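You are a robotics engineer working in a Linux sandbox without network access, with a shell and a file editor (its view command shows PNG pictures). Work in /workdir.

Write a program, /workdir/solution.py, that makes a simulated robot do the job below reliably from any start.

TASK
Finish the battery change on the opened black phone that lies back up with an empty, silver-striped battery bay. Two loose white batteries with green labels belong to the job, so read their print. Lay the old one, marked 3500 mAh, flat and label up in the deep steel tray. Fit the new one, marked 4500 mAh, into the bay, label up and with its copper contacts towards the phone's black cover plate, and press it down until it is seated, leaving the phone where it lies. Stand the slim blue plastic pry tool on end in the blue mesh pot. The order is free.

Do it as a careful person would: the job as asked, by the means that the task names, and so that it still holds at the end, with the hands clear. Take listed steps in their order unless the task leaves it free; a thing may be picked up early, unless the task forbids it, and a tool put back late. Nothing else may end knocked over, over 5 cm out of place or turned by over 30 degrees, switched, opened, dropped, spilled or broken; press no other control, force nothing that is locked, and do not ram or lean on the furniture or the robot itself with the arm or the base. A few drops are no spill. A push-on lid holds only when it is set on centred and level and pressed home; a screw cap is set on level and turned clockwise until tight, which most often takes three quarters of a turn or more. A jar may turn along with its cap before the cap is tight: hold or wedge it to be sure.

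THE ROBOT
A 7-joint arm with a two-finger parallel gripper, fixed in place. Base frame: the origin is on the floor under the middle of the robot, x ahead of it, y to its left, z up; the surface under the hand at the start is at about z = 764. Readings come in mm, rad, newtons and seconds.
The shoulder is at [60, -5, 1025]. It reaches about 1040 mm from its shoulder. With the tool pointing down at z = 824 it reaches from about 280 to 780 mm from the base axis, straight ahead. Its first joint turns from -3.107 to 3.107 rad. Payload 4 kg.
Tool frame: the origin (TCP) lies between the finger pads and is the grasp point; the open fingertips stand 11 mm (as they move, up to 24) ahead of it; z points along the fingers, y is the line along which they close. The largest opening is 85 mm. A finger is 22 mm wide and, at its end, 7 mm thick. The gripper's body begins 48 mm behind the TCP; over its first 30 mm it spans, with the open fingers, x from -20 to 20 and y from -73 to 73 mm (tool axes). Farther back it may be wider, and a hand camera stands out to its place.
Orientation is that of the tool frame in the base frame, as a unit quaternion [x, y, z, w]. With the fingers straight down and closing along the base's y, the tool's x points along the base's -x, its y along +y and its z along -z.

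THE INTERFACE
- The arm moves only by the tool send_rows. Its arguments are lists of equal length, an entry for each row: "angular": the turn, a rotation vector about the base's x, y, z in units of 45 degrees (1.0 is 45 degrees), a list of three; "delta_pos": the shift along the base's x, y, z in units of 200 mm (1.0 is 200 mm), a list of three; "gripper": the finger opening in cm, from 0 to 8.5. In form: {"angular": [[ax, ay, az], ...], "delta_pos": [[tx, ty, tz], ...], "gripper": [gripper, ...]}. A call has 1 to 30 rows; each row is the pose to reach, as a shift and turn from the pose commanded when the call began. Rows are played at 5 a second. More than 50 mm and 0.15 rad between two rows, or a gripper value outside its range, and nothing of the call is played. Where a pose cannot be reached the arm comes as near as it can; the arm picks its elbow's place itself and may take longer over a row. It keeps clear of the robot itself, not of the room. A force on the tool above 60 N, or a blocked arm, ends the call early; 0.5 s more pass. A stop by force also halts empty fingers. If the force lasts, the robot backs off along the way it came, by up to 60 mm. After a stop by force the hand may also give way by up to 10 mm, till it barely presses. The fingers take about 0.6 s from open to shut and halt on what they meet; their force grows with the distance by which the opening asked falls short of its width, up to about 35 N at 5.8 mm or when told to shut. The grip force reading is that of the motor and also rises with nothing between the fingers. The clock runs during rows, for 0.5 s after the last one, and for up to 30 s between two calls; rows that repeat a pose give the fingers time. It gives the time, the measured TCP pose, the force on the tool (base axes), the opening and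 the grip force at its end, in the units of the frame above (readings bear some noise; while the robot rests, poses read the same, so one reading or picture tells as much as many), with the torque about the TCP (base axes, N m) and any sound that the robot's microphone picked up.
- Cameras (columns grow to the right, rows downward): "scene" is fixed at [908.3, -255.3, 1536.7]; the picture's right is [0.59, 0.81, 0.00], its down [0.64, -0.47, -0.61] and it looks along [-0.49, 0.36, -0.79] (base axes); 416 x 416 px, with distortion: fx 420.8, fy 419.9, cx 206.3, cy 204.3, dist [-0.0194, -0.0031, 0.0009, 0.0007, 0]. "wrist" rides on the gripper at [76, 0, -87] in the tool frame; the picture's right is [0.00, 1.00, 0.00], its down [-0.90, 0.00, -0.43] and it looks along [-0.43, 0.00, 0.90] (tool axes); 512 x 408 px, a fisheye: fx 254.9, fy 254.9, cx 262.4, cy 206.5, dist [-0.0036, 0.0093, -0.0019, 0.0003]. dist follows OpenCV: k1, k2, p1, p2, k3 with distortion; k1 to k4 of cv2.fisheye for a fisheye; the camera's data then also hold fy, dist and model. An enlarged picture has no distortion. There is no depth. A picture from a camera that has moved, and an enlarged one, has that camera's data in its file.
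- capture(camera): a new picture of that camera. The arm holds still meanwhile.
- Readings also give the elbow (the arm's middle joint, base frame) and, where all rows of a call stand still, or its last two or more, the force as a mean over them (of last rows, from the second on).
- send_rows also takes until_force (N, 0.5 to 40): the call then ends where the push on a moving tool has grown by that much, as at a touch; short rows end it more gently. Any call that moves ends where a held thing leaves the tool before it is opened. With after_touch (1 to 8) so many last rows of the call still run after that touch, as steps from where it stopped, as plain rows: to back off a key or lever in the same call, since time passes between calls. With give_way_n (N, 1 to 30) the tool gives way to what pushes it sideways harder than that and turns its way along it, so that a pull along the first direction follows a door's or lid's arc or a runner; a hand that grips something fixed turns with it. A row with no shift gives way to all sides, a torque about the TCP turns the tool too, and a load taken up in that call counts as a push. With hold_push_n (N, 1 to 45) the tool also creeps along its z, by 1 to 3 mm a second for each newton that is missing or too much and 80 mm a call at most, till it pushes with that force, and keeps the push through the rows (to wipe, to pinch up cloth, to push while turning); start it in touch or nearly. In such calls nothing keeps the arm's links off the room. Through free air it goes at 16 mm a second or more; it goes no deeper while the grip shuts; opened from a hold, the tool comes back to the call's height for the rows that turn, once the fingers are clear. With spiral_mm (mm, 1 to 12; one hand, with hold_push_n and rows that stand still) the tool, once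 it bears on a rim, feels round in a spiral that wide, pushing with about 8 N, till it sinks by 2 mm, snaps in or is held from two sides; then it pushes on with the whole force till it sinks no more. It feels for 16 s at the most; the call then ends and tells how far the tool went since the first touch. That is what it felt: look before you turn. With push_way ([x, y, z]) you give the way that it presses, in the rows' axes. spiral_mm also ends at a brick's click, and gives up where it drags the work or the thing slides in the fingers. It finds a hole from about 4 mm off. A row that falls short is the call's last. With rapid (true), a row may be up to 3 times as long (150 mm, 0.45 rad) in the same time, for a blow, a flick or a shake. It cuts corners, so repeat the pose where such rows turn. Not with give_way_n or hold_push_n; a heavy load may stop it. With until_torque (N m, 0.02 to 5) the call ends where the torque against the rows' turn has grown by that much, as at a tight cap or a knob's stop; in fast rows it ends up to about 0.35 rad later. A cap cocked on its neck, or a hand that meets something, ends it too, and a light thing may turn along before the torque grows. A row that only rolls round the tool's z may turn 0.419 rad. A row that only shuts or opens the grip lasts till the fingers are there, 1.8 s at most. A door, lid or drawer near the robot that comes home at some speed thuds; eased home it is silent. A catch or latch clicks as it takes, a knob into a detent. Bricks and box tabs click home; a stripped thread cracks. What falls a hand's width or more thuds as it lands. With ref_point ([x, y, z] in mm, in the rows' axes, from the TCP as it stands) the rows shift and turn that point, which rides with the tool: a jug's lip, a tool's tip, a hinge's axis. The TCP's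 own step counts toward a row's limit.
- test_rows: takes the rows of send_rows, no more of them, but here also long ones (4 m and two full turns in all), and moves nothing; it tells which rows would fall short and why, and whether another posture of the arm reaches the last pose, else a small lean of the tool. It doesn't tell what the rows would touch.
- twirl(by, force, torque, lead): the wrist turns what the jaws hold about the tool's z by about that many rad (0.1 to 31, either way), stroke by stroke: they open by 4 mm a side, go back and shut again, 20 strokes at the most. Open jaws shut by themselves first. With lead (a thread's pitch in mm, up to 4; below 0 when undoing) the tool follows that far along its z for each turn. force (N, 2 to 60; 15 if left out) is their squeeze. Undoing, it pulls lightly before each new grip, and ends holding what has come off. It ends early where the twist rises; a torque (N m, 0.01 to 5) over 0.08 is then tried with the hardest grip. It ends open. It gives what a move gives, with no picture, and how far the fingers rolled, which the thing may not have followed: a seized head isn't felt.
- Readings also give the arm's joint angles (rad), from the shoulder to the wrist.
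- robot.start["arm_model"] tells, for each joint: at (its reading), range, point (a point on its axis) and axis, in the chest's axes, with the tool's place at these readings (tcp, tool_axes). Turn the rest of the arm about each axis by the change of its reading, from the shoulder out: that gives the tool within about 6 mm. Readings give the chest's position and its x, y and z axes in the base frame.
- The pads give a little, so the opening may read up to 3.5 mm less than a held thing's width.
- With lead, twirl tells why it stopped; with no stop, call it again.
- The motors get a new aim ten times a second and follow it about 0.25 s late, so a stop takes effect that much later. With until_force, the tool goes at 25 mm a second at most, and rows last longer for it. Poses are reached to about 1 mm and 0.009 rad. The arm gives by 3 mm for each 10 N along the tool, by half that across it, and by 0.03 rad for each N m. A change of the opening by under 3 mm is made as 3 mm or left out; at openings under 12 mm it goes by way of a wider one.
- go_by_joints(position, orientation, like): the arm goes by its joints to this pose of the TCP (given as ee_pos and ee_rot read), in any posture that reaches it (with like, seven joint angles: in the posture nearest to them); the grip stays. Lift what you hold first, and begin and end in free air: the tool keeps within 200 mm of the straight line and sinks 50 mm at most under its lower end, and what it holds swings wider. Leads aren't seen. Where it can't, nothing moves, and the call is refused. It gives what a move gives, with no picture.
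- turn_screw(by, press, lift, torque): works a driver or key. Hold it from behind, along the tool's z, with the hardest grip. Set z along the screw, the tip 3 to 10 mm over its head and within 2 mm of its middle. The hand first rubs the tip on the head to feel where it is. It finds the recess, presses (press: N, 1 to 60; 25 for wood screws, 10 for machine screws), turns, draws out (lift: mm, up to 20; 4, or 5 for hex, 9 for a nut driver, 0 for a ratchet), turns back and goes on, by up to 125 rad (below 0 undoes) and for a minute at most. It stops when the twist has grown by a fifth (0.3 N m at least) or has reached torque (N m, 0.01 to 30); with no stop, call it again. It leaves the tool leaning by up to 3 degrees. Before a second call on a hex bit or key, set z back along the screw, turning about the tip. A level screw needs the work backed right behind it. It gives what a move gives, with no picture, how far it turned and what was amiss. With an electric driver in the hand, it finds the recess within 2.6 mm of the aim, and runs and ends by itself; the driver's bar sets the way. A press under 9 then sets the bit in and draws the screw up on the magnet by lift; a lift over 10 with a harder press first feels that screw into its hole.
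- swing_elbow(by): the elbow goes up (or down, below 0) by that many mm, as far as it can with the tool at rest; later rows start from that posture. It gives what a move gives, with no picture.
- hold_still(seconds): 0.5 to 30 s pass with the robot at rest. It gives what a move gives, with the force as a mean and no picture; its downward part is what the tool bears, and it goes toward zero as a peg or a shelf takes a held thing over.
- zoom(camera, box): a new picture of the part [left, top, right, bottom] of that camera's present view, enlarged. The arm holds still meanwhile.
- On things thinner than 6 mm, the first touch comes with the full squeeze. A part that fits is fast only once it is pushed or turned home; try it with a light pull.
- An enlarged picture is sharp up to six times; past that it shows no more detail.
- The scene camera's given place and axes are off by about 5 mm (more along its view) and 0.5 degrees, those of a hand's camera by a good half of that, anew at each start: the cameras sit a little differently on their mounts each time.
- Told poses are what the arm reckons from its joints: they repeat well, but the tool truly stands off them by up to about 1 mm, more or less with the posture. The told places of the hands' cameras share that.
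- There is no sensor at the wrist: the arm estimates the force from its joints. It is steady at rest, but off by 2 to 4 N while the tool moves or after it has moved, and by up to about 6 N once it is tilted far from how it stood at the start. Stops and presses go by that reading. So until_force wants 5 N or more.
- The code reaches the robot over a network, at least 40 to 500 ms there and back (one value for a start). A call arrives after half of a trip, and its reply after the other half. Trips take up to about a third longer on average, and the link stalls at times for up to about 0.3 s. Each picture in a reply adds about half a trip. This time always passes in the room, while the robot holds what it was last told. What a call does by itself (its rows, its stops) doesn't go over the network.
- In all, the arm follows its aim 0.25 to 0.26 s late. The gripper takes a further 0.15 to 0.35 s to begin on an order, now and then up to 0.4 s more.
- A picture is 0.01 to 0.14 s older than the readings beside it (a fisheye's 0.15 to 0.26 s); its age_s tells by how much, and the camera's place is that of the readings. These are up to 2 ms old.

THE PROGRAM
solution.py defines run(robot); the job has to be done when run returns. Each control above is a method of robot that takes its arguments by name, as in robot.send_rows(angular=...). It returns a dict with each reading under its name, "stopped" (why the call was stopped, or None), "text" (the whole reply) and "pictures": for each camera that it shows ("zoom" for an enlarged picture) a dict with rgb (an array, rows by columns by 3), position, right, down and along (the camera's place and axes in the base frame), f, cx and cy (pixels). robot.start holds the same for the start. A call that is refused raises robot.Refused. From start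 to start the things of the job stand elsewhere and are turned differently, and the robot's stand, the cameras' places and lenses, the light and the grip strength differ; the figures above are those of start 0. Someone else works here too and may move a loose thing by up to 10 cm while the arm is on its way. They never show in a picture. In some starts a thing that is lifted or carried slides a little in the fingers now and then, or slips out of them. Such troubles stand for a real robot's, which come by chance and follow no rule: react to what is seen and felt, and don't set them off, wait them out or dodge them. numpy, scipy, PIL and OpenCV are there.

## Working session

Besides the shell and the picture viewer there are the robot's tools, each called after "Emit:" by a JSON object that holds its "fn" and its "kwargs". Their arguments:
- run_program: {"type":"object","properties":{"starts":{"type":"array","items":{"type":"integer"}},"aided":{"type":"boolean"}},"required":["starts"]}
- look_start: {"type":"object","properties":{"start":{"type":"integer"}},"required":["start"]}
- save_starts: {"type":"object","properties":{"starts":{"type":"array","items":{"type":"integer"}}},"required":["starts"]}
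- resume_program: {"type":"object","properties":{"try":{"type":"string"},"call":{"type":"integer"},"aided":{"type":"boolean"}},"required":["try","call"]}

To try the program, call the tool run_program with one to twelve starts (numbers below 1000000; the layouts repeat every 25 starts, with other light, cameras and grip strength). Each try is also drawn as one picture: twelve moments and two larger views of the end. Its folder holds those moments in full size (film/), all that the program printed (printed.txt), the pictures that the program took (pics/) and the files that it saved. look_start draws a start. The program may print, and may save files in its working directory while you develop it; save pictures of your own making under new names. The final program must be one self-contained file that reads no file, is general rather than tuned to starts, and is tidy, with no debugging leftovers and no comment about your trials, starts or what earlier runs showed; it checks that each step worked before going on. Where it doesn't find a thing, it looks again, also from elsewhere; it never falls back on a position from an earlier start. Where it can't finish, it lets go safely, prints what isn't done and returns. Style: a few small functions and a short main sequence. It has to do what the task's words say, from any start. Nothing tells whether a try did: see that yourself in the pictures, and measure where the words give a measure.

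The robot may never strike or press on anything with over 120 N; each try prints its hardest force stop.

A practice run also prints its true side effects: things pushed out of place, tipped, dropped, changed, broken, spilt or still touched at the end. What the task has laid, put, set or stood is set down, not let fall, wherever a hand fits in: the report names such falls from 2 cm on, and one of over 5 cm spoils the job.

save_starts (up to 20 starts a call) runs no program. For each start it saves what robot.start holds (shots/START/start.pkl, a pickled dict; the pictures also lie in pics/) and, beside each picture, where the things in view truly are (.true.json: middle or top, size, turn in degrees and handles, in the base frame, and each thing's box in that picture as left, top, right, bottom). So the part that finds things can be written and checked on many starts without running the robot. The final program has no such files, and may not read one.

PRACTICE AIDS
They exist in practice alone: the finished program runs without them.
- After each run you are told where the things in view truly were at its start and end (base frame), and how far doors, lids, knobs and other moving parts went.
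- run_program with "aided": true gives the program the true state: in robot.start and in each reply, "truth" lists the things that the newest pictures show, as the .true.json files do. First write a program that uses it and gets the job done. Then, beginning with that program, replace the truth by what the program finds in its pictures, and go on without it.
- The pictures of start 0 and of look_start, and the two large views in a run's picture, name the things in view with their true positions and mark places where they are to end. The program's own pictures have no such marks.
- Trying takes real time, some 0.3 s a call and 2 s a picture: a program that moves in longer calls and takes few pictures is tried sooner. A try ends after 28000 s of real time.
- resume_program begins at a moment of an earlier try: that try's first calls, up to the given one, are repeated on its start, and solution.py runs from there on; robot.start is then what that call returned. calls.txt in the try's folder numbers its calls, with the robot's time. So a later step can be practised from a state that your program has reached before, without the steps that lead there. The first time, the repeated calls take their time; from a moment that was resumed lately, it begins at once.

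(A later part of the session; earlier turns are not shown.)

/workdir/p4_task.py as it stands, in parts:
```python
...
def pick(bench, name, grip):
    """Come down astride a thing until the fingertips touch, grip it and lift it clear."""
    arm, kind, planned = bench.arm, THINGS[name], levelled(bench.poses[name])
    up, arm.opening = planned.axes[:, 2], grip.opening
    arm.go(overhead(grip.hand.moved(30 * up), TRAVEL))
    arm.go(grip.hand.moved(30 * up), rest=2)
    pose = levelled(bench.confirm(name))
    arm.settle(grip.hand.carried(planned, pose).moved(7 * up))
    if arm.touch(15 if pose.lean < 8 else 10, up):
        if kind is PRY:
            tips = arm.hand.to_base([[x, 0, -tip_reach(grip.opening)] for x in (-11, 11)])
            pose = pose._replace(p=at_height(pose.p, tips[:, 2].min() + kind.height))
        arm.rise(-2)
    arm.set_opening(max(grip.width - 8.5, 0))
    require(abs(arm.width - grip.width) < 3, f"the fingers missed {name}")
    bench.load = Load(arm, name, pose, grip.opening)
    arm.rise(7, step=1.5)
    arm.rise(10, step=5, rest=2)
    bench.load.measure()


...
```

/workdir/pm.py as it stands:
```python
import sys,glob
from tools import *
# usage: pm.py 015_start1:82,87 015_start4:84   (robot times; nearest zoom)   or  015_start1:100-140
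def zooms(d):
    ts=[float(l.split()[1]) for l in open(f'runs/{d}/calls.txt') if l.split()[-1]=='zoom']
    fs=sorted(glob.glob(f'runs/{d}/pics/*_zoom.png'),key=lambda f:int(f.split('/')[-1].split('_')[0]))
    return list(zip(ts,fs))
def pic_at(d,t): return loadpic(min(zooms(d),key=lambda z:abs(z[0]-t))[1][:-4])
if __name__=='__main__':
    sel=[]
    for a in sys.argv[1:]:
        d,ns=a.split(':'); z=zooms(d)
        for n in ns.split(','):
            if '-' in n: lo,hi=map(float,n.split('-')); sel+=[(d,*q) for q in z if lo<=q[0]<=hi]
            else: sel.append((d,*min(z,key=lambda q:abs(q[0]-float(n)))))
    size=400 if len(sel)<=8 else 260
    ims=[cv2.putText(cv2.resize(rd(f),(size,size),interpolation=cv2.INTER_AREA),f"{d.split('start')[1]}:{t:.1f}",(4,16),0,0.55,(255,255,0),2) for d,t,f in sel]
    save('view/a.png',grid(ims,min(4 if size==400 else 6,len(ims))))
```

```bash
cd /workdir && f(){ awk -v a=$2 -v b=$3 '$1!="!!"{t=$1} t>=a && t<=b' runs/$1/log.txt | grep -v "carry\|choose_side" | sed 's/ -> None//; s/snap//; s/\[0. 0. 1.\]//; s/set_opening/open/' | cut -c1-125; }; declare -f f > f.sh; f 017_start10 195 228; echo; f 017_start20 160 292; python pm.py 017_start10:207,219 017_start20:186,196,226,238,262,580
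```

```text
196 measure in hand [ -1.    0.  -16.9] 0.3 -0.0 0.1 w 60.1
!! trouble: stopped in row 8: the held thing left the tool
206 locate old -> [378.3 283.6 787.5] 82.9 -0.2 41.3 
206 choose_grip old 3 -> [388.6 289.7 798.3] -105.1 9.2 -41.9 open 68 
217 confirm old -> [378.1 284.6 785. ] 82.8 -0.4 41.6 
223 touch 10 [ 0.7 -0.1  0.8] -> True hand [392.2 290.2 800.3] -105.4 9.3 -42.6 w 69.2 F [-0.8  0.9  3.5] 
227 open 51.50000000000001 hand [393.8 290.4 807.5] -105.4 9.6 -42.4 w 48.0 F [-1.   1.5 13. ] 
!! trouble: the fingers missed old
!! trouble while getting clear: stopped in row 3: the held thing left the tool

163 confirm old -> [650.3 226.9 766.6] 45.1 -0.2 -0.2 
167 touch 15  -> True hand [650.2 226.7 780.7] -135.1 -0.1 -0.0 w 69.2 F [ 0.1 -0.9  2. ] 
170 open 51.50000000000001 hand [651.6 227.1 783.3] -135.0 0.1 -0.1 w 60.0 F [ 0.9 -0.6  7.6] 
174 measure in hand [  0.   -0.4 -17. ] -179.9 -0.0 -0.1 w 60.0
!! trouble: stopped in row 12: the held thing left the tool
184 locate old -> [565.8 195.7 770.2] 112.9 0.0 -1.3 
184 choose_grip old 3 
184 choose_grip old 1.5 -> [565.8 195.7 777.9] 22.9 0.0 0.0 open 83 
184 free_place old [565.8 195.7 777.9] 22.9 0.0 0.0 open 83 -> [649.  227.7 771. ] 120.0 0.0 0.0 
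194 confirm old -> [566.7 195.4 766.7] 112.8 -0.2 -0.4 
201 touch 15  -> True hand [566.3 195.4 776.1] 22.7 -0.4 0.0 w 82.8 F [0.  0.2 1.8] 
204 open 67.50000000000001 hand [567.9 195.8 778.8] 22.7 -0.4 0.0 w 76.0 F [-0.6 -0.4  8.7] 
208 measure in hand [ -0.3  -1.1 -12.2] 90.2 -0.1 0.2 w 76.0
213 measure in hand [ -0.4  -1.1 -12.3] 90.2 -0.1 0.2 w 76.0
221 touch 30 -> True hand [648.1 229.1 779. ] 29.8 -0.5 -0.0 w 76.0 F [-0.3  0.4  0.8] 
223 open 83.00000000000001 hand [648.1 229.1 779.1] 29.8 -0.5 -0.0 w 82.8 F [0.1 0.5 0.4] 
228 locate old -> [648.1 228.5 770.2] 120.1 -0.1 -0.8 
228 choose_grip old 3 -> [648.1 228.5 782.7] -59.9 0.0 0.0 open 68 
236 confirm old -> [647.8 228.8 766.6] 120.1 -0.0 -0.0 
242 touch 15  -> True hand [648.  229.  783.8] -59.7 0.2 0.3 w 68.8 F [-0.8  0.   0.2] 
245 open 51.50000000000001 hand [649.9 229.5 788.8] -59.7 0.1 -0.1 w 51.6 F [-0.2 -1.1 10.1] 
!! trouble: the fingers missed old
251 locate old -> [648.3 228.8 770.2] 120.1 0.2 -0.9 
251 choose_grip old 3 -> [648.3 228.8 782.7] -59.9 0.0 0.0 open 68 
258 confirm old -> [647.8 228.6 766.6] 120.1 -0.0 -0.0 
264 touch 15  -> True hand [651.6 230.  787.8] -59.8 0.2 1.1 w 69.6 F [-0.5 -1.2  2.6] 
268 open 51.50000000000001 hand [654.1 231.4 790.7] -59.7 0.1 1.6 w 53.2 F [ 1.1 -0.8  7. ] 
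!! trouble: the fingers missed old
273 locate old -> [644.8 224.5 770. ] 125.0 0.6 -0.7 
273 choose_grip old 3 -> [644.8 224.5 782.5] -55.0 0.0 0.0 open 68 
280 confirm old -> [644.6 224.2 766.4] 125.1 -0.0 -0.0 
287 touch 15  -> True hand [648.6 225.5 788. ] -54.9 0.1 1.5 w 69.2 F [-0.8  0.9  3.5] 
290 open 51.50000000000001 hand [651.3 227.  790.9] -54.8 0.0 2.0 w 52.8 F [0.4 0.1 7.1] 
!! trouble: the fingers missed old
```

```bash
cd /workdir; cat p1_base.py
```

```text
"""Finish a phone's battery change: old battery into the tray, new one into the bay, pry tool into the pot.

Lengths are in mm and angles in degrees. A thing's pose is that of the middle of its upper face, with x along
its length. The hand's pose is that of the TCP, with x towards its camera and z up the arm.
"""
from collections import namedtuple
from functools import partial
from itertools import product

import cv2
import numpy as np
from scipy.optimize import least_squares
from scipy.spatial.transform import Rotation

UP = np.array([0.0, 0.0, 1.0])
BENCH = 764.0                 # rough height of the bench; contacts are found by touch
TRAVEL = BENCH + 130          # the empty hand clears everything on the bench at this height


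class Trouble(Exception):
    """A step did not work out and has to be looked at again."""


class Missing(Trouble):
    """A thing was looked for all over the bench and not found."""


def require(condition, trouble):
    if not condition:
        raise Trouble(trouble)


# ---------------------------------------------------------------- geometry

def wrap(angle, period=360):
    return (angle + period / 2) % period - period / 2


def unit(angle):
    return np.array([np.cos(np.radians(angle)), np.sin(np.radians(angle)), 0.0])


def bearing(vector):
    return np.degrees(np.arctan2(vector[1], vector[0]))


def flat_length(vector):
    return np.hypot(vector[0], vector[1])


def at_height(point, z):
    return np.array([point[0], point[1], z])


def turn(yaw, pitch=0.0, roll=0.0):
    return Rotation.from_euler("ZYX", [yaw, pitch, roll], degrees=True).as_matrix()


class Pose(namedtuple("Pose", "p yaw pitch roll", defaults=(0.0, 0.0))):
    @classmethod
    def of(cls, p, axes):
        return cls(np.array(p, float), *Rotation.from_matrix(axes).as_euler("ZYX", degrees=True))

    @property
    def axes(self):
        return turn(self.yaw, self.pitch, self.roll)

    @property
    def lean(self):
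        return np.degrees(np.arccos(np.clip(self.axes[2, 2], -1, 1)))

    def to_base(self, points):
        return self.p + np.asarray(points) @ self.axes.T

    def to_own(self, points):
        return (np.asarray(points) - self.p) @ self.axes

    def moved(self, vector):
        return self._replace(p=self.p + vector)

    def carried(self, before, after):
        """Where this pose ends up if it rides with something that goes from one pose to another."""
        return Pose.of(after.to_base(before.to_own(self.p)), after.axes @ before.axes.T @ self.axes)


ORIGIN = Pose(np.zeros(3), 0.0)


def wrist_turn(hand):
    """About where the arm's last joint stands; its range ends near half a turn either way."""
    return wrap(hand.yaw - bearing(hand.p))


def between(start, end, shares):
    """Hand poses on a straight way, turning the way round that keeps the last joint within its range."""
    change = np.array(end[1:]) - start[1:]
    near = abs(wrap(change[0])) < 25
    change[0] = wrap(change[0]) if near else bearing(end.p) + wrist_turn(end) - start.yaw
    return [Pose(start.p + k * (end.p - start.p), *(start[1:] + k * change)) for k in shares]


def along(stops, count=6):
    """Hand poses on the way through several stops."""
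    poses = [stops[0]._replace(yaw=bearing(stops[0].p) + wrist_turn(stops[0]))]
    for stop in stops[1:]:
        poses += between(poses[-1], stop, np.linspace(0, 1, count + 1)[1:])
    return poses


def overhead(hand, z):
    """The same pose at another height, drawn in where the arm would not reach so far."""
    return hand._replace(p=at_height(hand.p * min(1.0, 750 / flat_length(hand.p)), z))


# ---------------------------------------------------------------- the arm and its camera

class Arm:
    def __init__(self, robot):
        self.robot, self.state, self.opening = robot, robot.start, 85.0
        self.sounds = ""
        self.lens = lens = robot.start["pictures"]["wrist"]
        self.camera_place = self.hand.to_own(lens["position"])
        self.camera_axes = np.array([lens["right"], lens["down"], lens["along"]]) @ self.hand.axes
        self.camera_error = np.zeros(3)

    @property
    def hand(self):
        """The measured pose; its yaw counts whole turns the way the last joint does."""
        hand = Pose.of(self.state["ee_pos"], Rotation.from_quat(self.state["ee_rot"]).as_matrix() * [1, -1, -1])
        near = bearing(hand.p) + np.degrees(self.state["joint angles"][6])
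        return hand._replace(yaw=near + wrap(hand.yaw - near))

    @property
    def width(self):
        return self.state["gripper_width"]

    @property
    def push(self):
        return np.array(self.state.get("mean force", self.state["contact_force"]), float)

    def rows(self, start, poses):
        turns = Rotation.from_matrix([pose.axes @ start.axes.T for pose in poses]).as_rotvec(degrees=True)
        return dict(delta_pos=[((pose.p - start.p) / 200).tolist() for pose in poses],
                    angular=(turns / 45).tolist(), gripper=[self.opening / 10] * len(poses))

    def reaches(self, stops):
        way = along([self.hand, *stops], 30 // len(stops))
        return "would fall short" not in self.robot.test_rows(**self.rows(way[0], way[1:]))["text"]

    def go(self, target, step=40.0, rest=1, **options):
        """Move in a straight line, easing in and out; tell whether a touch ended the move."""
        start = self.hand
        end = between(start, target, [1.0])[0]
        rows = max(np.linalg.norm(end.p - start.p) / step, np.linalg.norm(np.subtract(end[1:], start[1:])) / 7.5)
        speeds = [0.5] + [1.0] * int(rows) + [0.5]
        poses = [start] + between(start, target, [*np.cumsum(speeds) / sum(speeds)] + [1.0] * rest)
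        for first in range(0, len(poses) - 1, 30):
            self.state = self.robot.send_rows(**self.rows(poses[first], poses[first + 1:first + 31]), **options)
            self.sounds += str(self.state.get("heard", ""))
            if self.state["stopped"]:
                require("as was asked" in self.state["stopped"], self.state["stopped"].split(";")[0])
                return True
        return False

    def settle(self, target):
        """Go to a pose and correct what the arm missed it by."""
        for _ in range(3):
            self.go(target, rest=2)
            if np.linalg.norm(self.hand.p - target.p) < 0.4:
                break

    def rise(self, height, step=40.0, **options):
        return self.go(self.hand.moved(height * UP), step, **options)

    def touch(self, depth, up=UP):
        """Go down slowly by this much at most; tell whether something was met."""
        return self.go(self.hand.moved(-depth * up), step=2.5, until_force=6)

    def set_opening(self, opening):
        self.opening = opening
        self.rise(0, rest=2)

    def look(self, point, radius):
        """An enlarged picture of the hand's camera that takes in this much round a point."""
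        ring = self.hand.to_own([point + radius * unit(a) for a in range(0, 360, 30)])
        rays = (ring - self.camera_place) @ self.camera_axes.T
        off_axis = np.hypot(rays[:, 0], rays[:, 1])
        pixels = rays[:, :2] * (self.lens["f"] * np.arctan2(off_axis, rays[:, 2]) / off_axis)[:, None]
        pixels = np.clip(pixels, [-170, -195], 170) + [self.lens["cx"], self.lens["cy"]]
        low, high = pixels.min(0), pixels.max(0)
        return self.zoom(np.r_[low, np.maximum(high, low + 30)])

    def zoom(self, box):
        reply = self.robot.zoom(camera="wrist", box=[int(v) for v in box])
        self.sounds += str(reply.get("heard", ""))
        return View(reply["pictures"]["zoom"], box, self.hand.axes @ self.camera_error)


class View:
    """An undistorted picture with its camera."""

    def __init__(self, picture, box=None, error=0.0):
        self.rgb, self.box = np.asarray(picture["rgb"], np.float32), box
        self.eye = np.array(picture["position"], float) - error
        lens = np.array([[picture["f"], 0, picture["cx"]], [0, picture["f"], picture["cy"]], [0, 0, 1]])
        self.matrix = lens @ np.array([picture["right"], picture["down"], picture["along"]])

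    def pixels(self, points):
        rays = (points - self.eye) @ self.matrix.T
        return rays[..., :2] / np.maximum(rays[..., 2:], 1e-6)

    def shows(self, points):
        pixels = self.pixels(points)
        return bool(np.all((pixels > 0) & (pixels < self.rgb.shape[1::-1])))

    def rays(self, pixels):
        pixels = np.asarray(pixels, float)
        return np.concatenate([pixels, np.ones_like(pixels[..., :1])], -1) @ np.linalg.inv(self.matrix).T

    def from_above(self, image, pose, length, width, mm):
        """Resample an image in a pose's plane: columns run along its x, rows along its y."""
        size = np.array([round(length / mm), round(width / mm)])
        corner = pose.to_base(np.append(-(size - 1) / 2 * mm, 0))
        plane = np.column_stack([pose.axes[:, 0] * mm, pose.axes[:, 1] * mm, corner - self.eye])
        return cv2.warpPerspective(image, self.matrix @ plane, tuple(size.tolist()),
                                   flags=cv2.INTER_LINEAR | cv2.WARP_INVERSE_MAP)
```

```bash
cd /workdir; cat p2_vision.py
```

```text
# ---------------------------------------------------------------- what the things look like

def whiteness(rgb):
    return rgb.min(2)


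def brightness(rgb):
    return rgb.max(2)


def coloured(rgb, first_hue, last_hue, least_saturation):
    hue, saturation, value = cv2.split(cv2.cvtColor(cv2.GaussianBlur(rgb, (0, 0), 0.8), cv2.COLOR_RGB2HSV))
    return np.float32((hue > first_hue) & (hue < last_hue) & (saturation > least_saturation) & (value > 30))


def deep_blue(rgb):
    return coloured(rgb, 213, 242, 0.45)


def green(rgb):
    return cv2.morphologyEx(coloured(rgb, 130, 175, 0.3), cv2.MORPH_CLOSE, np.ones((3, 3)))


def cyanness(rgb):
    return np.maximum(rgb[..., 1:].min(2) - rgb[..., 0], 0)


def outline(length, width, x=0.0, y=0.0, z=0.0, corner=0.0, dark=False):
    """Edge points of a rounded rectangle, each with the way the shade rises there."""
    rows = []
    for angle, out, along in (0, length, width), (90, width, length), (180, length, width), (270, width, length):
        normal, tangent, half = unit(angle), unit(angle + 90), along / 2 - corner
        count = int(np.ceil(half / 1.5))
        rows += [(out / 2 * normal + half * (2 * i + 1 - count) / count * tangent, normal) for i in range(count)]
        if corner:
            pivot = (out / 2 - corner) * normal + half * tangent
            rows += [(pivot + corner * unit(angle + a), unit(angle + a)) for a in (15, 45, 75)]
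    return np.array([[*(p + [x, y, z]), *(n if dark else -n)] for p, n in rows])


def body(length, width, height, x=0.0, corner=0.0):
    """Points on the walls of an upright box."""
    levels = np.arange(0, height, 8.0)
    return np.vstack([outline(length, width, x, z=-level, corner=corner)[:, :3] for level in levels])


# period: the turn after which it looks the same; sure: the share of its edges that has to be seen
Kind = namedtuple("Kind", "height period shade sure edges body")

STRIPES = [outline(65.8, 7.25, y=y, z=-4.5, dark=True) for y in (18.1, -18.1)]
PLATE_MARKS = [outline(11.1, 11.1, 51.2, corner=5.55), outline(6.5, 6.5, 67.0, 10.4),
               outline(7.0, 7.0, 67.7, -3.5), outline(8.7, 5.8, 55.6, -10.9)]

BATTERY = Kind(4, 360, whiteness, 0.65,
               np.vstack([outline(69.9, 58.9, 2.6), outline(10.4, 35.7, -14.1, dark=True)]), body(76, 60, 4))
PHONE = Kind(7, 360, brightness, 0.55,        # its pose is that of the bay, with x towards the cover plate
             np.vstack([outline(153, 70, 17.5, z=-1, corner=8, dark=True), *STRIPES, *3 * PLATE_MARKS]),
             body(156, 72, 7, 17.5, corner=8))
BAY = PHONE._replace(period=180, sure=0.85, edges=np.vstack(STRIPES), body=body(80, 62, 4))
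TRAY = Kind(30, 180, whiteness, 0.7, outline(128, 98.4, corner=10),
            np.vstack([body(130, 100, 30, corner=10), body(120, 90, 30, corner=6)]))
POT = Kind(85, 90, cyanness, 0.55,
           np.vstack([outline(74, 74, corner=13), outline(64.6, 64.6, corner=8, dark=True)]),
           np.vstack([body(74, 74, 85, corner=13), body(63, 63, 85, corner=8)]))
PRY = Kind(6, 180, deep_blue, None, None, body(87, 8, 6))
THINGS = {"old": BATTERY, "new": BATTERY, "phone": PHONE, "tray": TRAY, "pot": POT, "pry": PRY}

# the strokes of the first digit on a battery's label, to the right of and above that digit's middle
DIGIT_PLACE = (-14.1, 13.7, 0.0)
DIGITS = {
    "old": [(-1.0, 1.3), (-0.6, 1.9), (0.2, 2.1), (1.0, 1.9), (1.3, 1.2), (0.9, 0.5), (0.0, 0.1),
            (0.9, -0.2), (1.4, -0.9), (1.1, -1.6), (0.2, -1.9), (-0.6, -1.7), (-1.0, -1.0)],
    "new": [(1.0, -2.0), (1.0, 2.1), (0.6, 2.1), (-1.2, -0.9), (1.8, -0.9)]}


# ---------------------------------------------------------------- finding things in a picture

def candidates(view, kind, middle, span):
    """Rough poses in a square of the bench where the picture's edges run like those of the thing."""
    mm, plane = 2.0, Pose(middle, 0.0)
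    half = int(np.linalg.norm(kind.edges[:, :2], axis=1).max() / mm) + 1
    span += 2 * half * mm
    image = cv2.GaussianBlur(np.log(kind.shade(view.rgb) + 20), (0, 0), 1.0)
    image = cv2.GaussianBlur(view.from_above(image, plane, span, span, mm), (0, 0), 0.8)
    slope = np.dstack(np.gradient(image)[::-1])
    slope /= np.linalg.norm(slope, axis=2, keepdims=True) + 0.04
    yaws, scores = np.arange(0, kind.period, 5.0), []
    for yaw in yaws:
        pattern = np.zeros((2 * half + 1, 2 * half + 1, 2), np.float32)
        columns, rows = np.round(kind.edges[:, :3] @ turn(yaw)[:2].T / mm).astype(int).T + half
        pattern[rows, columns] = kind.edges[:, 3:] @ turn(yaw)[:2].T
        scores.append(cv2.matchTemplate(slope, pattern, cv2.TM_CCORR))
    best, best_yaw = np.max(scores, 0), yaws[np.argmax(scores, 0)]
    for _ in range(4):
        row, column = np.unravel_index(best.argmax(), best.shape)
        offset = (np.array([column, row]) - (len(best) - 1) / 2) * mm
        yield Pose(middle + np.append(offset, 0), best_yaw[row, column])
        cv2.circle(best, (int(column), int(row)), 10, -1e3, -1)


def trace_edges(view, image, points, normals, reach):
    """For each edge point, the pixel nearby where the shade rises most steeply, and whether the rise is clear."""
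    steps = np.arange(-reach - 1, reach + 1.01, 0.2)
    pixels = view.pixels(points[:, None] + normals[:, None] * steps[:, None]).astype(np.float32)
    values = cv2.remap(image, pixels, None, cv2.INTER_LINEAR, borderValue=np.nan)
    values = cv2.GaussianBlur(values, (9, 1), 2)
    rise = np.nan_to_num(np.gradient(values, axis=1))
    peak = 5 + (rise * (1 - 0.3 * (steps / reach) ** 2))[:, 5:-5].argmax(1)
    index = np.arange(len(points))
    before, at, after = (rise[index, peak + k] for k in (-1, 0, 1))
    offset = steps[peak] + 0.2 * np.clip((after - before) / np.maximum(4 * at - 2 * (before + after), 1e-6), -1, 1)
    clear = values[index, peak + 5] + 10 > 1.15 * (values[index, peak - 5] + 10)
    return view.pixels(points + normals * offset[:, None]), clear


Fit = namedtuple("Fit", "pose seen")      # seen: the share of the edges that lie where they belong


def fit(view, kind, pose):
    """Refine a pose on the picture's edges. Only a battery may lean."""
    image = cv2.GaussianBlur(kind.shade(view.rgb), (0, 0), 0.7)
    points, normals = kind.edges[:, :3], kind.edges[:, 3:]
    first = values = np.r_[pose.p, pose[1:]]
    hold = np.array(4 * [0.01] + 2 * [0.05 if kind is BATTERY else 100.0])

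    def gaps(v):
        axes = turn(*v[3:])
        eye, own_rays = (view.eye - v[:3]) @ axes, rays @ axes
        met = eye + own_rays * (points[:, 2:] - eye[2]) / own_rays[:, 2:]
        return np.sum((met - points) * normals, 1)

    for reach in 4.0, 3.0, 2.0, 1.2:
        pixels, clear = trace_edges(view, image, pose.to_base(points), normals @ pose.axes.T, reach)
        rays = view.rays(pixels)
        values = least_squares(lambda v: np.r_[gaps(v)[clear], hold * (v - first)], values,
                               loss="cauchy", f_scale=reach / 5, max_nfev=25).x
        pose = Pose(values[:3], *values[3:])
    return Fit(pose, np.mean(clear & (np.abs(gaps(values)) < 0.7)))


def clearest(fits, kind):
    return [pose for pose, seen in sorted(fits, key=lambda found: -found.seen) if seen >= kind.sure]


def bars(view, colour, middle, span):
    """Pose, length and width of each patch of a colour, as it appears at the height of a point."""
    mm = 0.4
    mask = np.uint8(view.from_above(colour(view.rgb), Pose(middle, 0.0), span, span, mm) > 0.5)
    for contour in cv2.findContours(mask, cv2.RETR_EXTERNAL, cv2.CHAIN_APPROX_SIMPLE)[0]:
        centre, sides, angle = cv2.minAreaRect(contour)
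        if cv2.contourArea(contour) * mm ** 2 > 25:
            place = middle + np.append((np.array(centre) - (len(mask) - 1) / 2) * mm, 0)
            yield Pose(place, angle + 90 * (sides[1] > sides[0])), (max(sides) + 1) * mm, (min(sides) + 1) * mm


def fit_round_label(view, label):
    """Fit a battery round a green label, trying level and leaning poses until one matches well."""
    fits, leans = [], [(0, 0)] + [lean for a in (25, -25, 45, -45) for lean in ((a, 0), (0, a))]
    for lean, side in product(leans, (90, -90)):
        guess = Pose(label.p, label.yaw + side, *lean)
        fits.append(fit(view, BATTERY, guess._replace(p=guess.to_base([14.1, 0, 0]))))
        if fits[-1].seen > 0.9:
            break
    return max(fits, key=lambda found: found.seen)


def find(view, kind, middle, span):
    """The things of a kind that the picture shows in a level square round a point, the clearest first."""
    if kind is PRY:
        found = bars(view, deep_blue, middle - 3 * UP, span + 90)
        return [pose.moved(3 * UP) for pose, length, width in found if 80 < length < 96 and 4 < width < 14]
    if kind is BATTERY:
        found = bars(view, green, middle, span + 70)
        fits = [fit_round_label(view, pose) for pose, length, width in found if 20 < length < 45 and width < 16]
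    else:
        fits = [fit(view, kind, rough) for rough in candidates(view, kind, middle, span)]
    return [pose for pose in clearest(fits, kind) if -20 < pose.p[2] - middle[2] < 40]


def find_again(view, kind, pose):
    """The thing's exact pose, if the picture shows it close to this one."""
    if kind is PRY:
        found = find(view, PRY, pose.p, 30)
    else:
        found = clearest([fit(view, kind, pose.moved([x, y, 0])) for x, y in product((0, 6, -6), repeat=2)], kind)
    for fitted in found:
        turned = wrap(fitted.yaw - pose.yaw, kind.period)
        if abs(turned) < 8 and np.linalg.norm(fitted.p - pose.p) < 16:
            return fitted._replace(yaw=pose.yaw + turned)
    return None


def read_label(view, battery):
    """Tell the old battery (3500) from the new one (4500) by its first digit; None where it is unclear."""
    place = Pose(np.array(DIGIT_PLACE), -90).carried(ORIGIN, battery)
    patch = view.from_above(whiteness(view.rgb), place, 4.8, 6.6, 0.1)
    scores = {}
    for name, strokes in DIGITS.items():
        glyph = np.zeros((56, 38), np.float32)
        cv2.polylines(glyph, [np.round(np.array(strokes) * 10 + [17, 27]).astype(np.int32)], False, 1.0, 8)
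        scores[name] = cv2.matchTemplate(patch, cv2.GaussianBlur(glyph, (0, 0), 2.5), cv2.TM_CCOEFF_NORMED).max()
    worse, better = sorted(scores, key=scores.get)
    return better if scores[better] > max(0.7, scores[worse] + 0.15) else None
```

```bash
cd /workdir; cat p3_plan.py
```

```text
# ---------------------------------------------------------------- the hand's shape

# rise: how far the lower of the two gripped spots lies above the thing's middle
Grip = namedtuple("Grip", "hand opening width rise")


def tip_reach(opening):
    """How far the fingertips stand ahead of the TCP."""
    return float(np.interp(opening, [20, 40, 60, 70, 85], [24.2, 22.4, 18.8, 16.1, 11.0]))


def hand_parts(opening):
    """Boxes round one half of the hand: from and to in x, in the distance from its middle plane, and in z."""
    jaw = opening / 2
    return np.array([[-11, 11, jaw, jaw + 8, -tip_reach(opening), -6], [-11, 11, jaw, jaw + 13, -6, 8],
                     [-13, 13, jaw, jaw + 21, 8, 20], [-13, 13, 0, jaw + 32, 20, 30],
                     [-18, 18, 0, min(jaw + 48, 75), 30, 48], [-20, 20, 0, min(jaw + 58, 75), 48, 86],
                     [-55, 97, 0, 45, 84, 170]])


def box_round(kind):
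    low, high = kind.body.min(0), kind.body.max(0)
    return np.array([[low[0], high[0], 0, high[1], -kind.height, 0]])


def gap_to(boxes, points):
    points = np.column_stack([points[:, 0], abs(points[:, 1]), points[:, 2]])[:, None]
    outside = np.maximum(np.maximum(boxes[:, 0::2] - points, points - boxes[:, 1::2]), 0)
    return np.linalg.norm(outside, axis=2).min(initial=np.inf)


def grip_on(thing, kind, place, side, pitch, roll=0, play=8.5):
    """The hand astride a thing, with the lowest corner of its fingertips level with the thing's underside."""
    width = 2 * np.max(kind.body @ unit(side + 90))
    axes, opening = turn(side, pitch, roll), width + play
    tip = axes @ [11 * np.sign(pitch), 0, -tip_reach(opening)]
    hand = Pose(place * unit(side) + (opening / 2 * abs(axes[2, 1]) - kind.height) * UP - tip, side, pitch, roll)
    spots = thing.to_base([place * unit(side) + width / 2 * unit(side + a) for a in (90, -90)])
    return Grip(hand.carried(ORIGIN, thing), opening, width, spots[:, 2].min() - thing.p[2])


def levelled(pose):
    return Pose(pose.p, pose.yaw) if pose.lean < 2.5 else pose


# ---------------------------------------------------------------- what is known about the bench

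class Bench:
    """Where the things of the job were first and last seen, and which of them is in the hand."""

    def __init__(self, arm):
        self.arm, self.poses, self.first_places, self.fresh, self.load = arm, {}, {}, set(), None

    def which_battery(self, pose):
        for name in "old", "new":
            if name in self.fresh and flat_length(self.poses[name].p - pose.p) < 8:
                return name
        view = self.arm.look(pose.p, 55)
        return read_label(view, fit(view, BATTERY, pose).pose)

    def overlook(self, point, height):
        """Look down on a point, with all of the hand on its near side, and note the things in view."""
        place = max(flat_length(point) - 100, 350) * unit(bearing(point))
        self.arm.go(Pose(at_height(place, BENCH + height), bearing(point), -15), rest=2)
        view = self.arm.look(at_height(point, BENCH), height)
        for name in "old", "phone", "tray", "pot", "pry":
            kind = THINGS[name]
            found = find(view, kind, at_height(point, BENCH + 3 + kind.height), 2 * height)
            found = [pose for pose in found if view.shows(pose.to_base(kind.body))]
            for pose in found if kind is BATTERY else found[:1]:
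                name = self.which_battery(pose) if kind is BATTERY else name
                if name:
                    self.poses[name] = pose
                    self.first_places.setdefault(name, pose.p)
                    self.fresh.add(name)

    def search(self, names):
        for radius, azimuth in (610, 20), (610, -5), (610, 45), (450, 45), (450, 10), (450, -25), (640, -25), (680, 10):
            if self.fresh.issuperset(names):
                break
            self.overlook(radius * unit(azimuth), 350)

    def locate(self, name):
        """Take a fresh look at a thing, and search for it if it is no longer near where it was."""
        self.fresh.discard(name)
        if name in self.poses:
            self.overlook(self.poses[name].p, 190)
        self.search([name])
        if name not in self.fresh:
            raise Missing(f"{name} is not to be seen")
        return self.poses[name]

    def known(self, name):
        return self.poses[name] if name in self.fresh else self.locate(name)

    def confirm(self, name, kind=None):
        """Measure a thing closely from where the hand is; with a load, by the edges ahead of the fingers."""
        kind, last = kind or THINGS[name], self.poses[name]
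        if self.load:
            kind = kind._replace(edges=kind.edges[self.arm.hand.to_own(last.to_base(kind.edges[:, :3]))[:, 0] > 10])
        pose = find_again(self.arm.look(last.p, np.abs(kind.body[:, :2]).max() + 20), kind, last)
        if not pose:
            self.fresh.discard(name)
            raise Trouble(f"{name} is not where it was")
        self.poses[name] = pose
        return pose

    def unload(self):
        """The load leaves the hand about here; where it comes to rest has yet to be seen."""
        self.poses[self.load.name] = self.load.pose_with(self.arm.hand)
        self.fresh.discard(self.load.name)
        self.load = None

    def front(self):
        """The robot's side of the row that the things form along the bench: the hand may lean that way."""
        places = np.array(list(self.first_places.values()))[:, :2]
        across = np.linalg.svd(places - places.mean(0))[2][1]
        return bearing(-across * np.sign(across @ places.mean(0)))

    def allows(self, hand):
        """Whether the last joint is within its range and the wrist stays out of the space behind the things."""
        back = -unit(self.front())
        rearmost = max(place @ back for place in self.first_places.values())
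        return abs(wrist_turn(hand)) < 168 and hand.to_base([0, 0, 280]) @ back < rearmost + 60

    def on_phone(self, pose):
        return "phone" in self.poses and not gap_to(box_round(PHONE), self.poses["phone"].to_own([pose.p]) * [1, 1, 0])

    def obstacles(self, *but):
        bodies = [pose.to_base(THINGS[name].body) for name, pose in self.poses.items() if name not in but]
        return np.vstack([np.zeros((0, 3)), *bodies])

    def space(self, name, pose):
        """The least distance to the other things if a thing lay at this pose."""
        points = pose.to_base(THINGS[name].body)
        return min(gap_to(box_round(THINGS[other]), place.to_own(points))
                   for other, place in self.poses.items() if other != name)

    def room(self, name, pose, grip):
        """The least distance to the other things as the hand comes down on a thing at this pose."""
        points = self.obstacles(name, "phone" if self.on_phone(pose) else None)
        points = points[pose.to_own(points)[:, 2] > 1.5 - THINGS[name].height]
        hands = along([overhead(grip.hand.moved(30 * pose.axes[:, 2]), TRAVEL), grip.hand])
        return min(gap_to(hand_parts(grip.opening), hand.to_own(points)) for hand in hands)


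class Load:
    """A thing in the fingers. Its pose is kept as if the hand still stood where it took hold."""

    def __init__(self, arm, name, pose, opening):
        self.arm, self.name, self.opening, self.hand, self.width = arm, name, opening, arm.hand, arm.width
        self.pose = self.origin = pose
        self.view = arm.look(pose.p, 65)
        self.first_end = self.far_end() if name == "pry" else None

    @property
    def held(self):
        return abs(self.arm.width - self.width) < 3

    def pose_with(self, hand):
        return self.pose.carried(self.hand, hand)

    def hand_for(self, target):
        return self.hand.carried(self.pose, target)

    def gap(self, hand, points):
        """The least distance from the hand and this load to some points."""
        return min(gap_to(box_round(THINGS[self.name]), self.pose_with(hand).to_own(points)),
                   gap_to(hand_parts(self.opening), hand.to_own(points)))

    def lowest(self, hand):
        return self.pose_with(hand).to_base(THINGS[self.name].body)[:, 2].min() - THINGS[self.name].height

    def measure(self):
        """See how the thing sits in the fingers now."""
        require(self.held, f"{self.name} slipped out of the fingers")
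        self.view.rgb = self.arm.zoom(self.view.box).rgb
        self.pose = self.pry_pose() if self.name == "pry" else self.battery_pose()

    def battery_pose(self):
        pose, seen = fit(self.view, BATTERY, self.pose)
        if seen < BATTERY.sure:
            found = find(self.view, BATTERY, self.pose.p, 60)
            require(found, f"{self.name} is not to be seen in the fingers")
            pose = found[0]
        return pose

    def far_end(self):
        """How far along the pry tool's place on the bench its free end appears."""
        middle = Pose(self.origin.p - 3 * UP, self.hand.yaw)
        parts = [(middle.to_own(pose.p), length) for pose, length, _ in bars(self.view, deep_blue, middle.p, 150)]
        ends = [place[0] + length / 2 for place, length in parts if abs(place[1]) < 5]
        require(ends, "pry is not to be seen in the fingers")
        return max(ends)

    def pry_pose(self):
        """It can swing round the pads; the line of sight to its free end tells how far."""
        middle = Pose(self.origin.p - 3 * UP, self.hand.yaw)
        pads, eye = middle.to_own(self.hand.to_base([0, 0, -21])) * [1, 0, 0], middle.to_own(self.view.eye)
        swings = [Pose(pads - turn(0, pitch) @ pads, 0.0, pitch) for pitch in np.arange(-20, 60, 0.5)]
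        rays = np.array([swing.to_base([self.first_end, 0, 0]) for swing in swings]) - eye
        swing = swings[np.abs(eye[0] - rays[:, 0] * eye[2] / rays[:, 2] - self.far_end()).argmin()]
        return Pose(middle.to_base(swing.to_base(3 * UP)), middle.yaw, swing.pitch)
```

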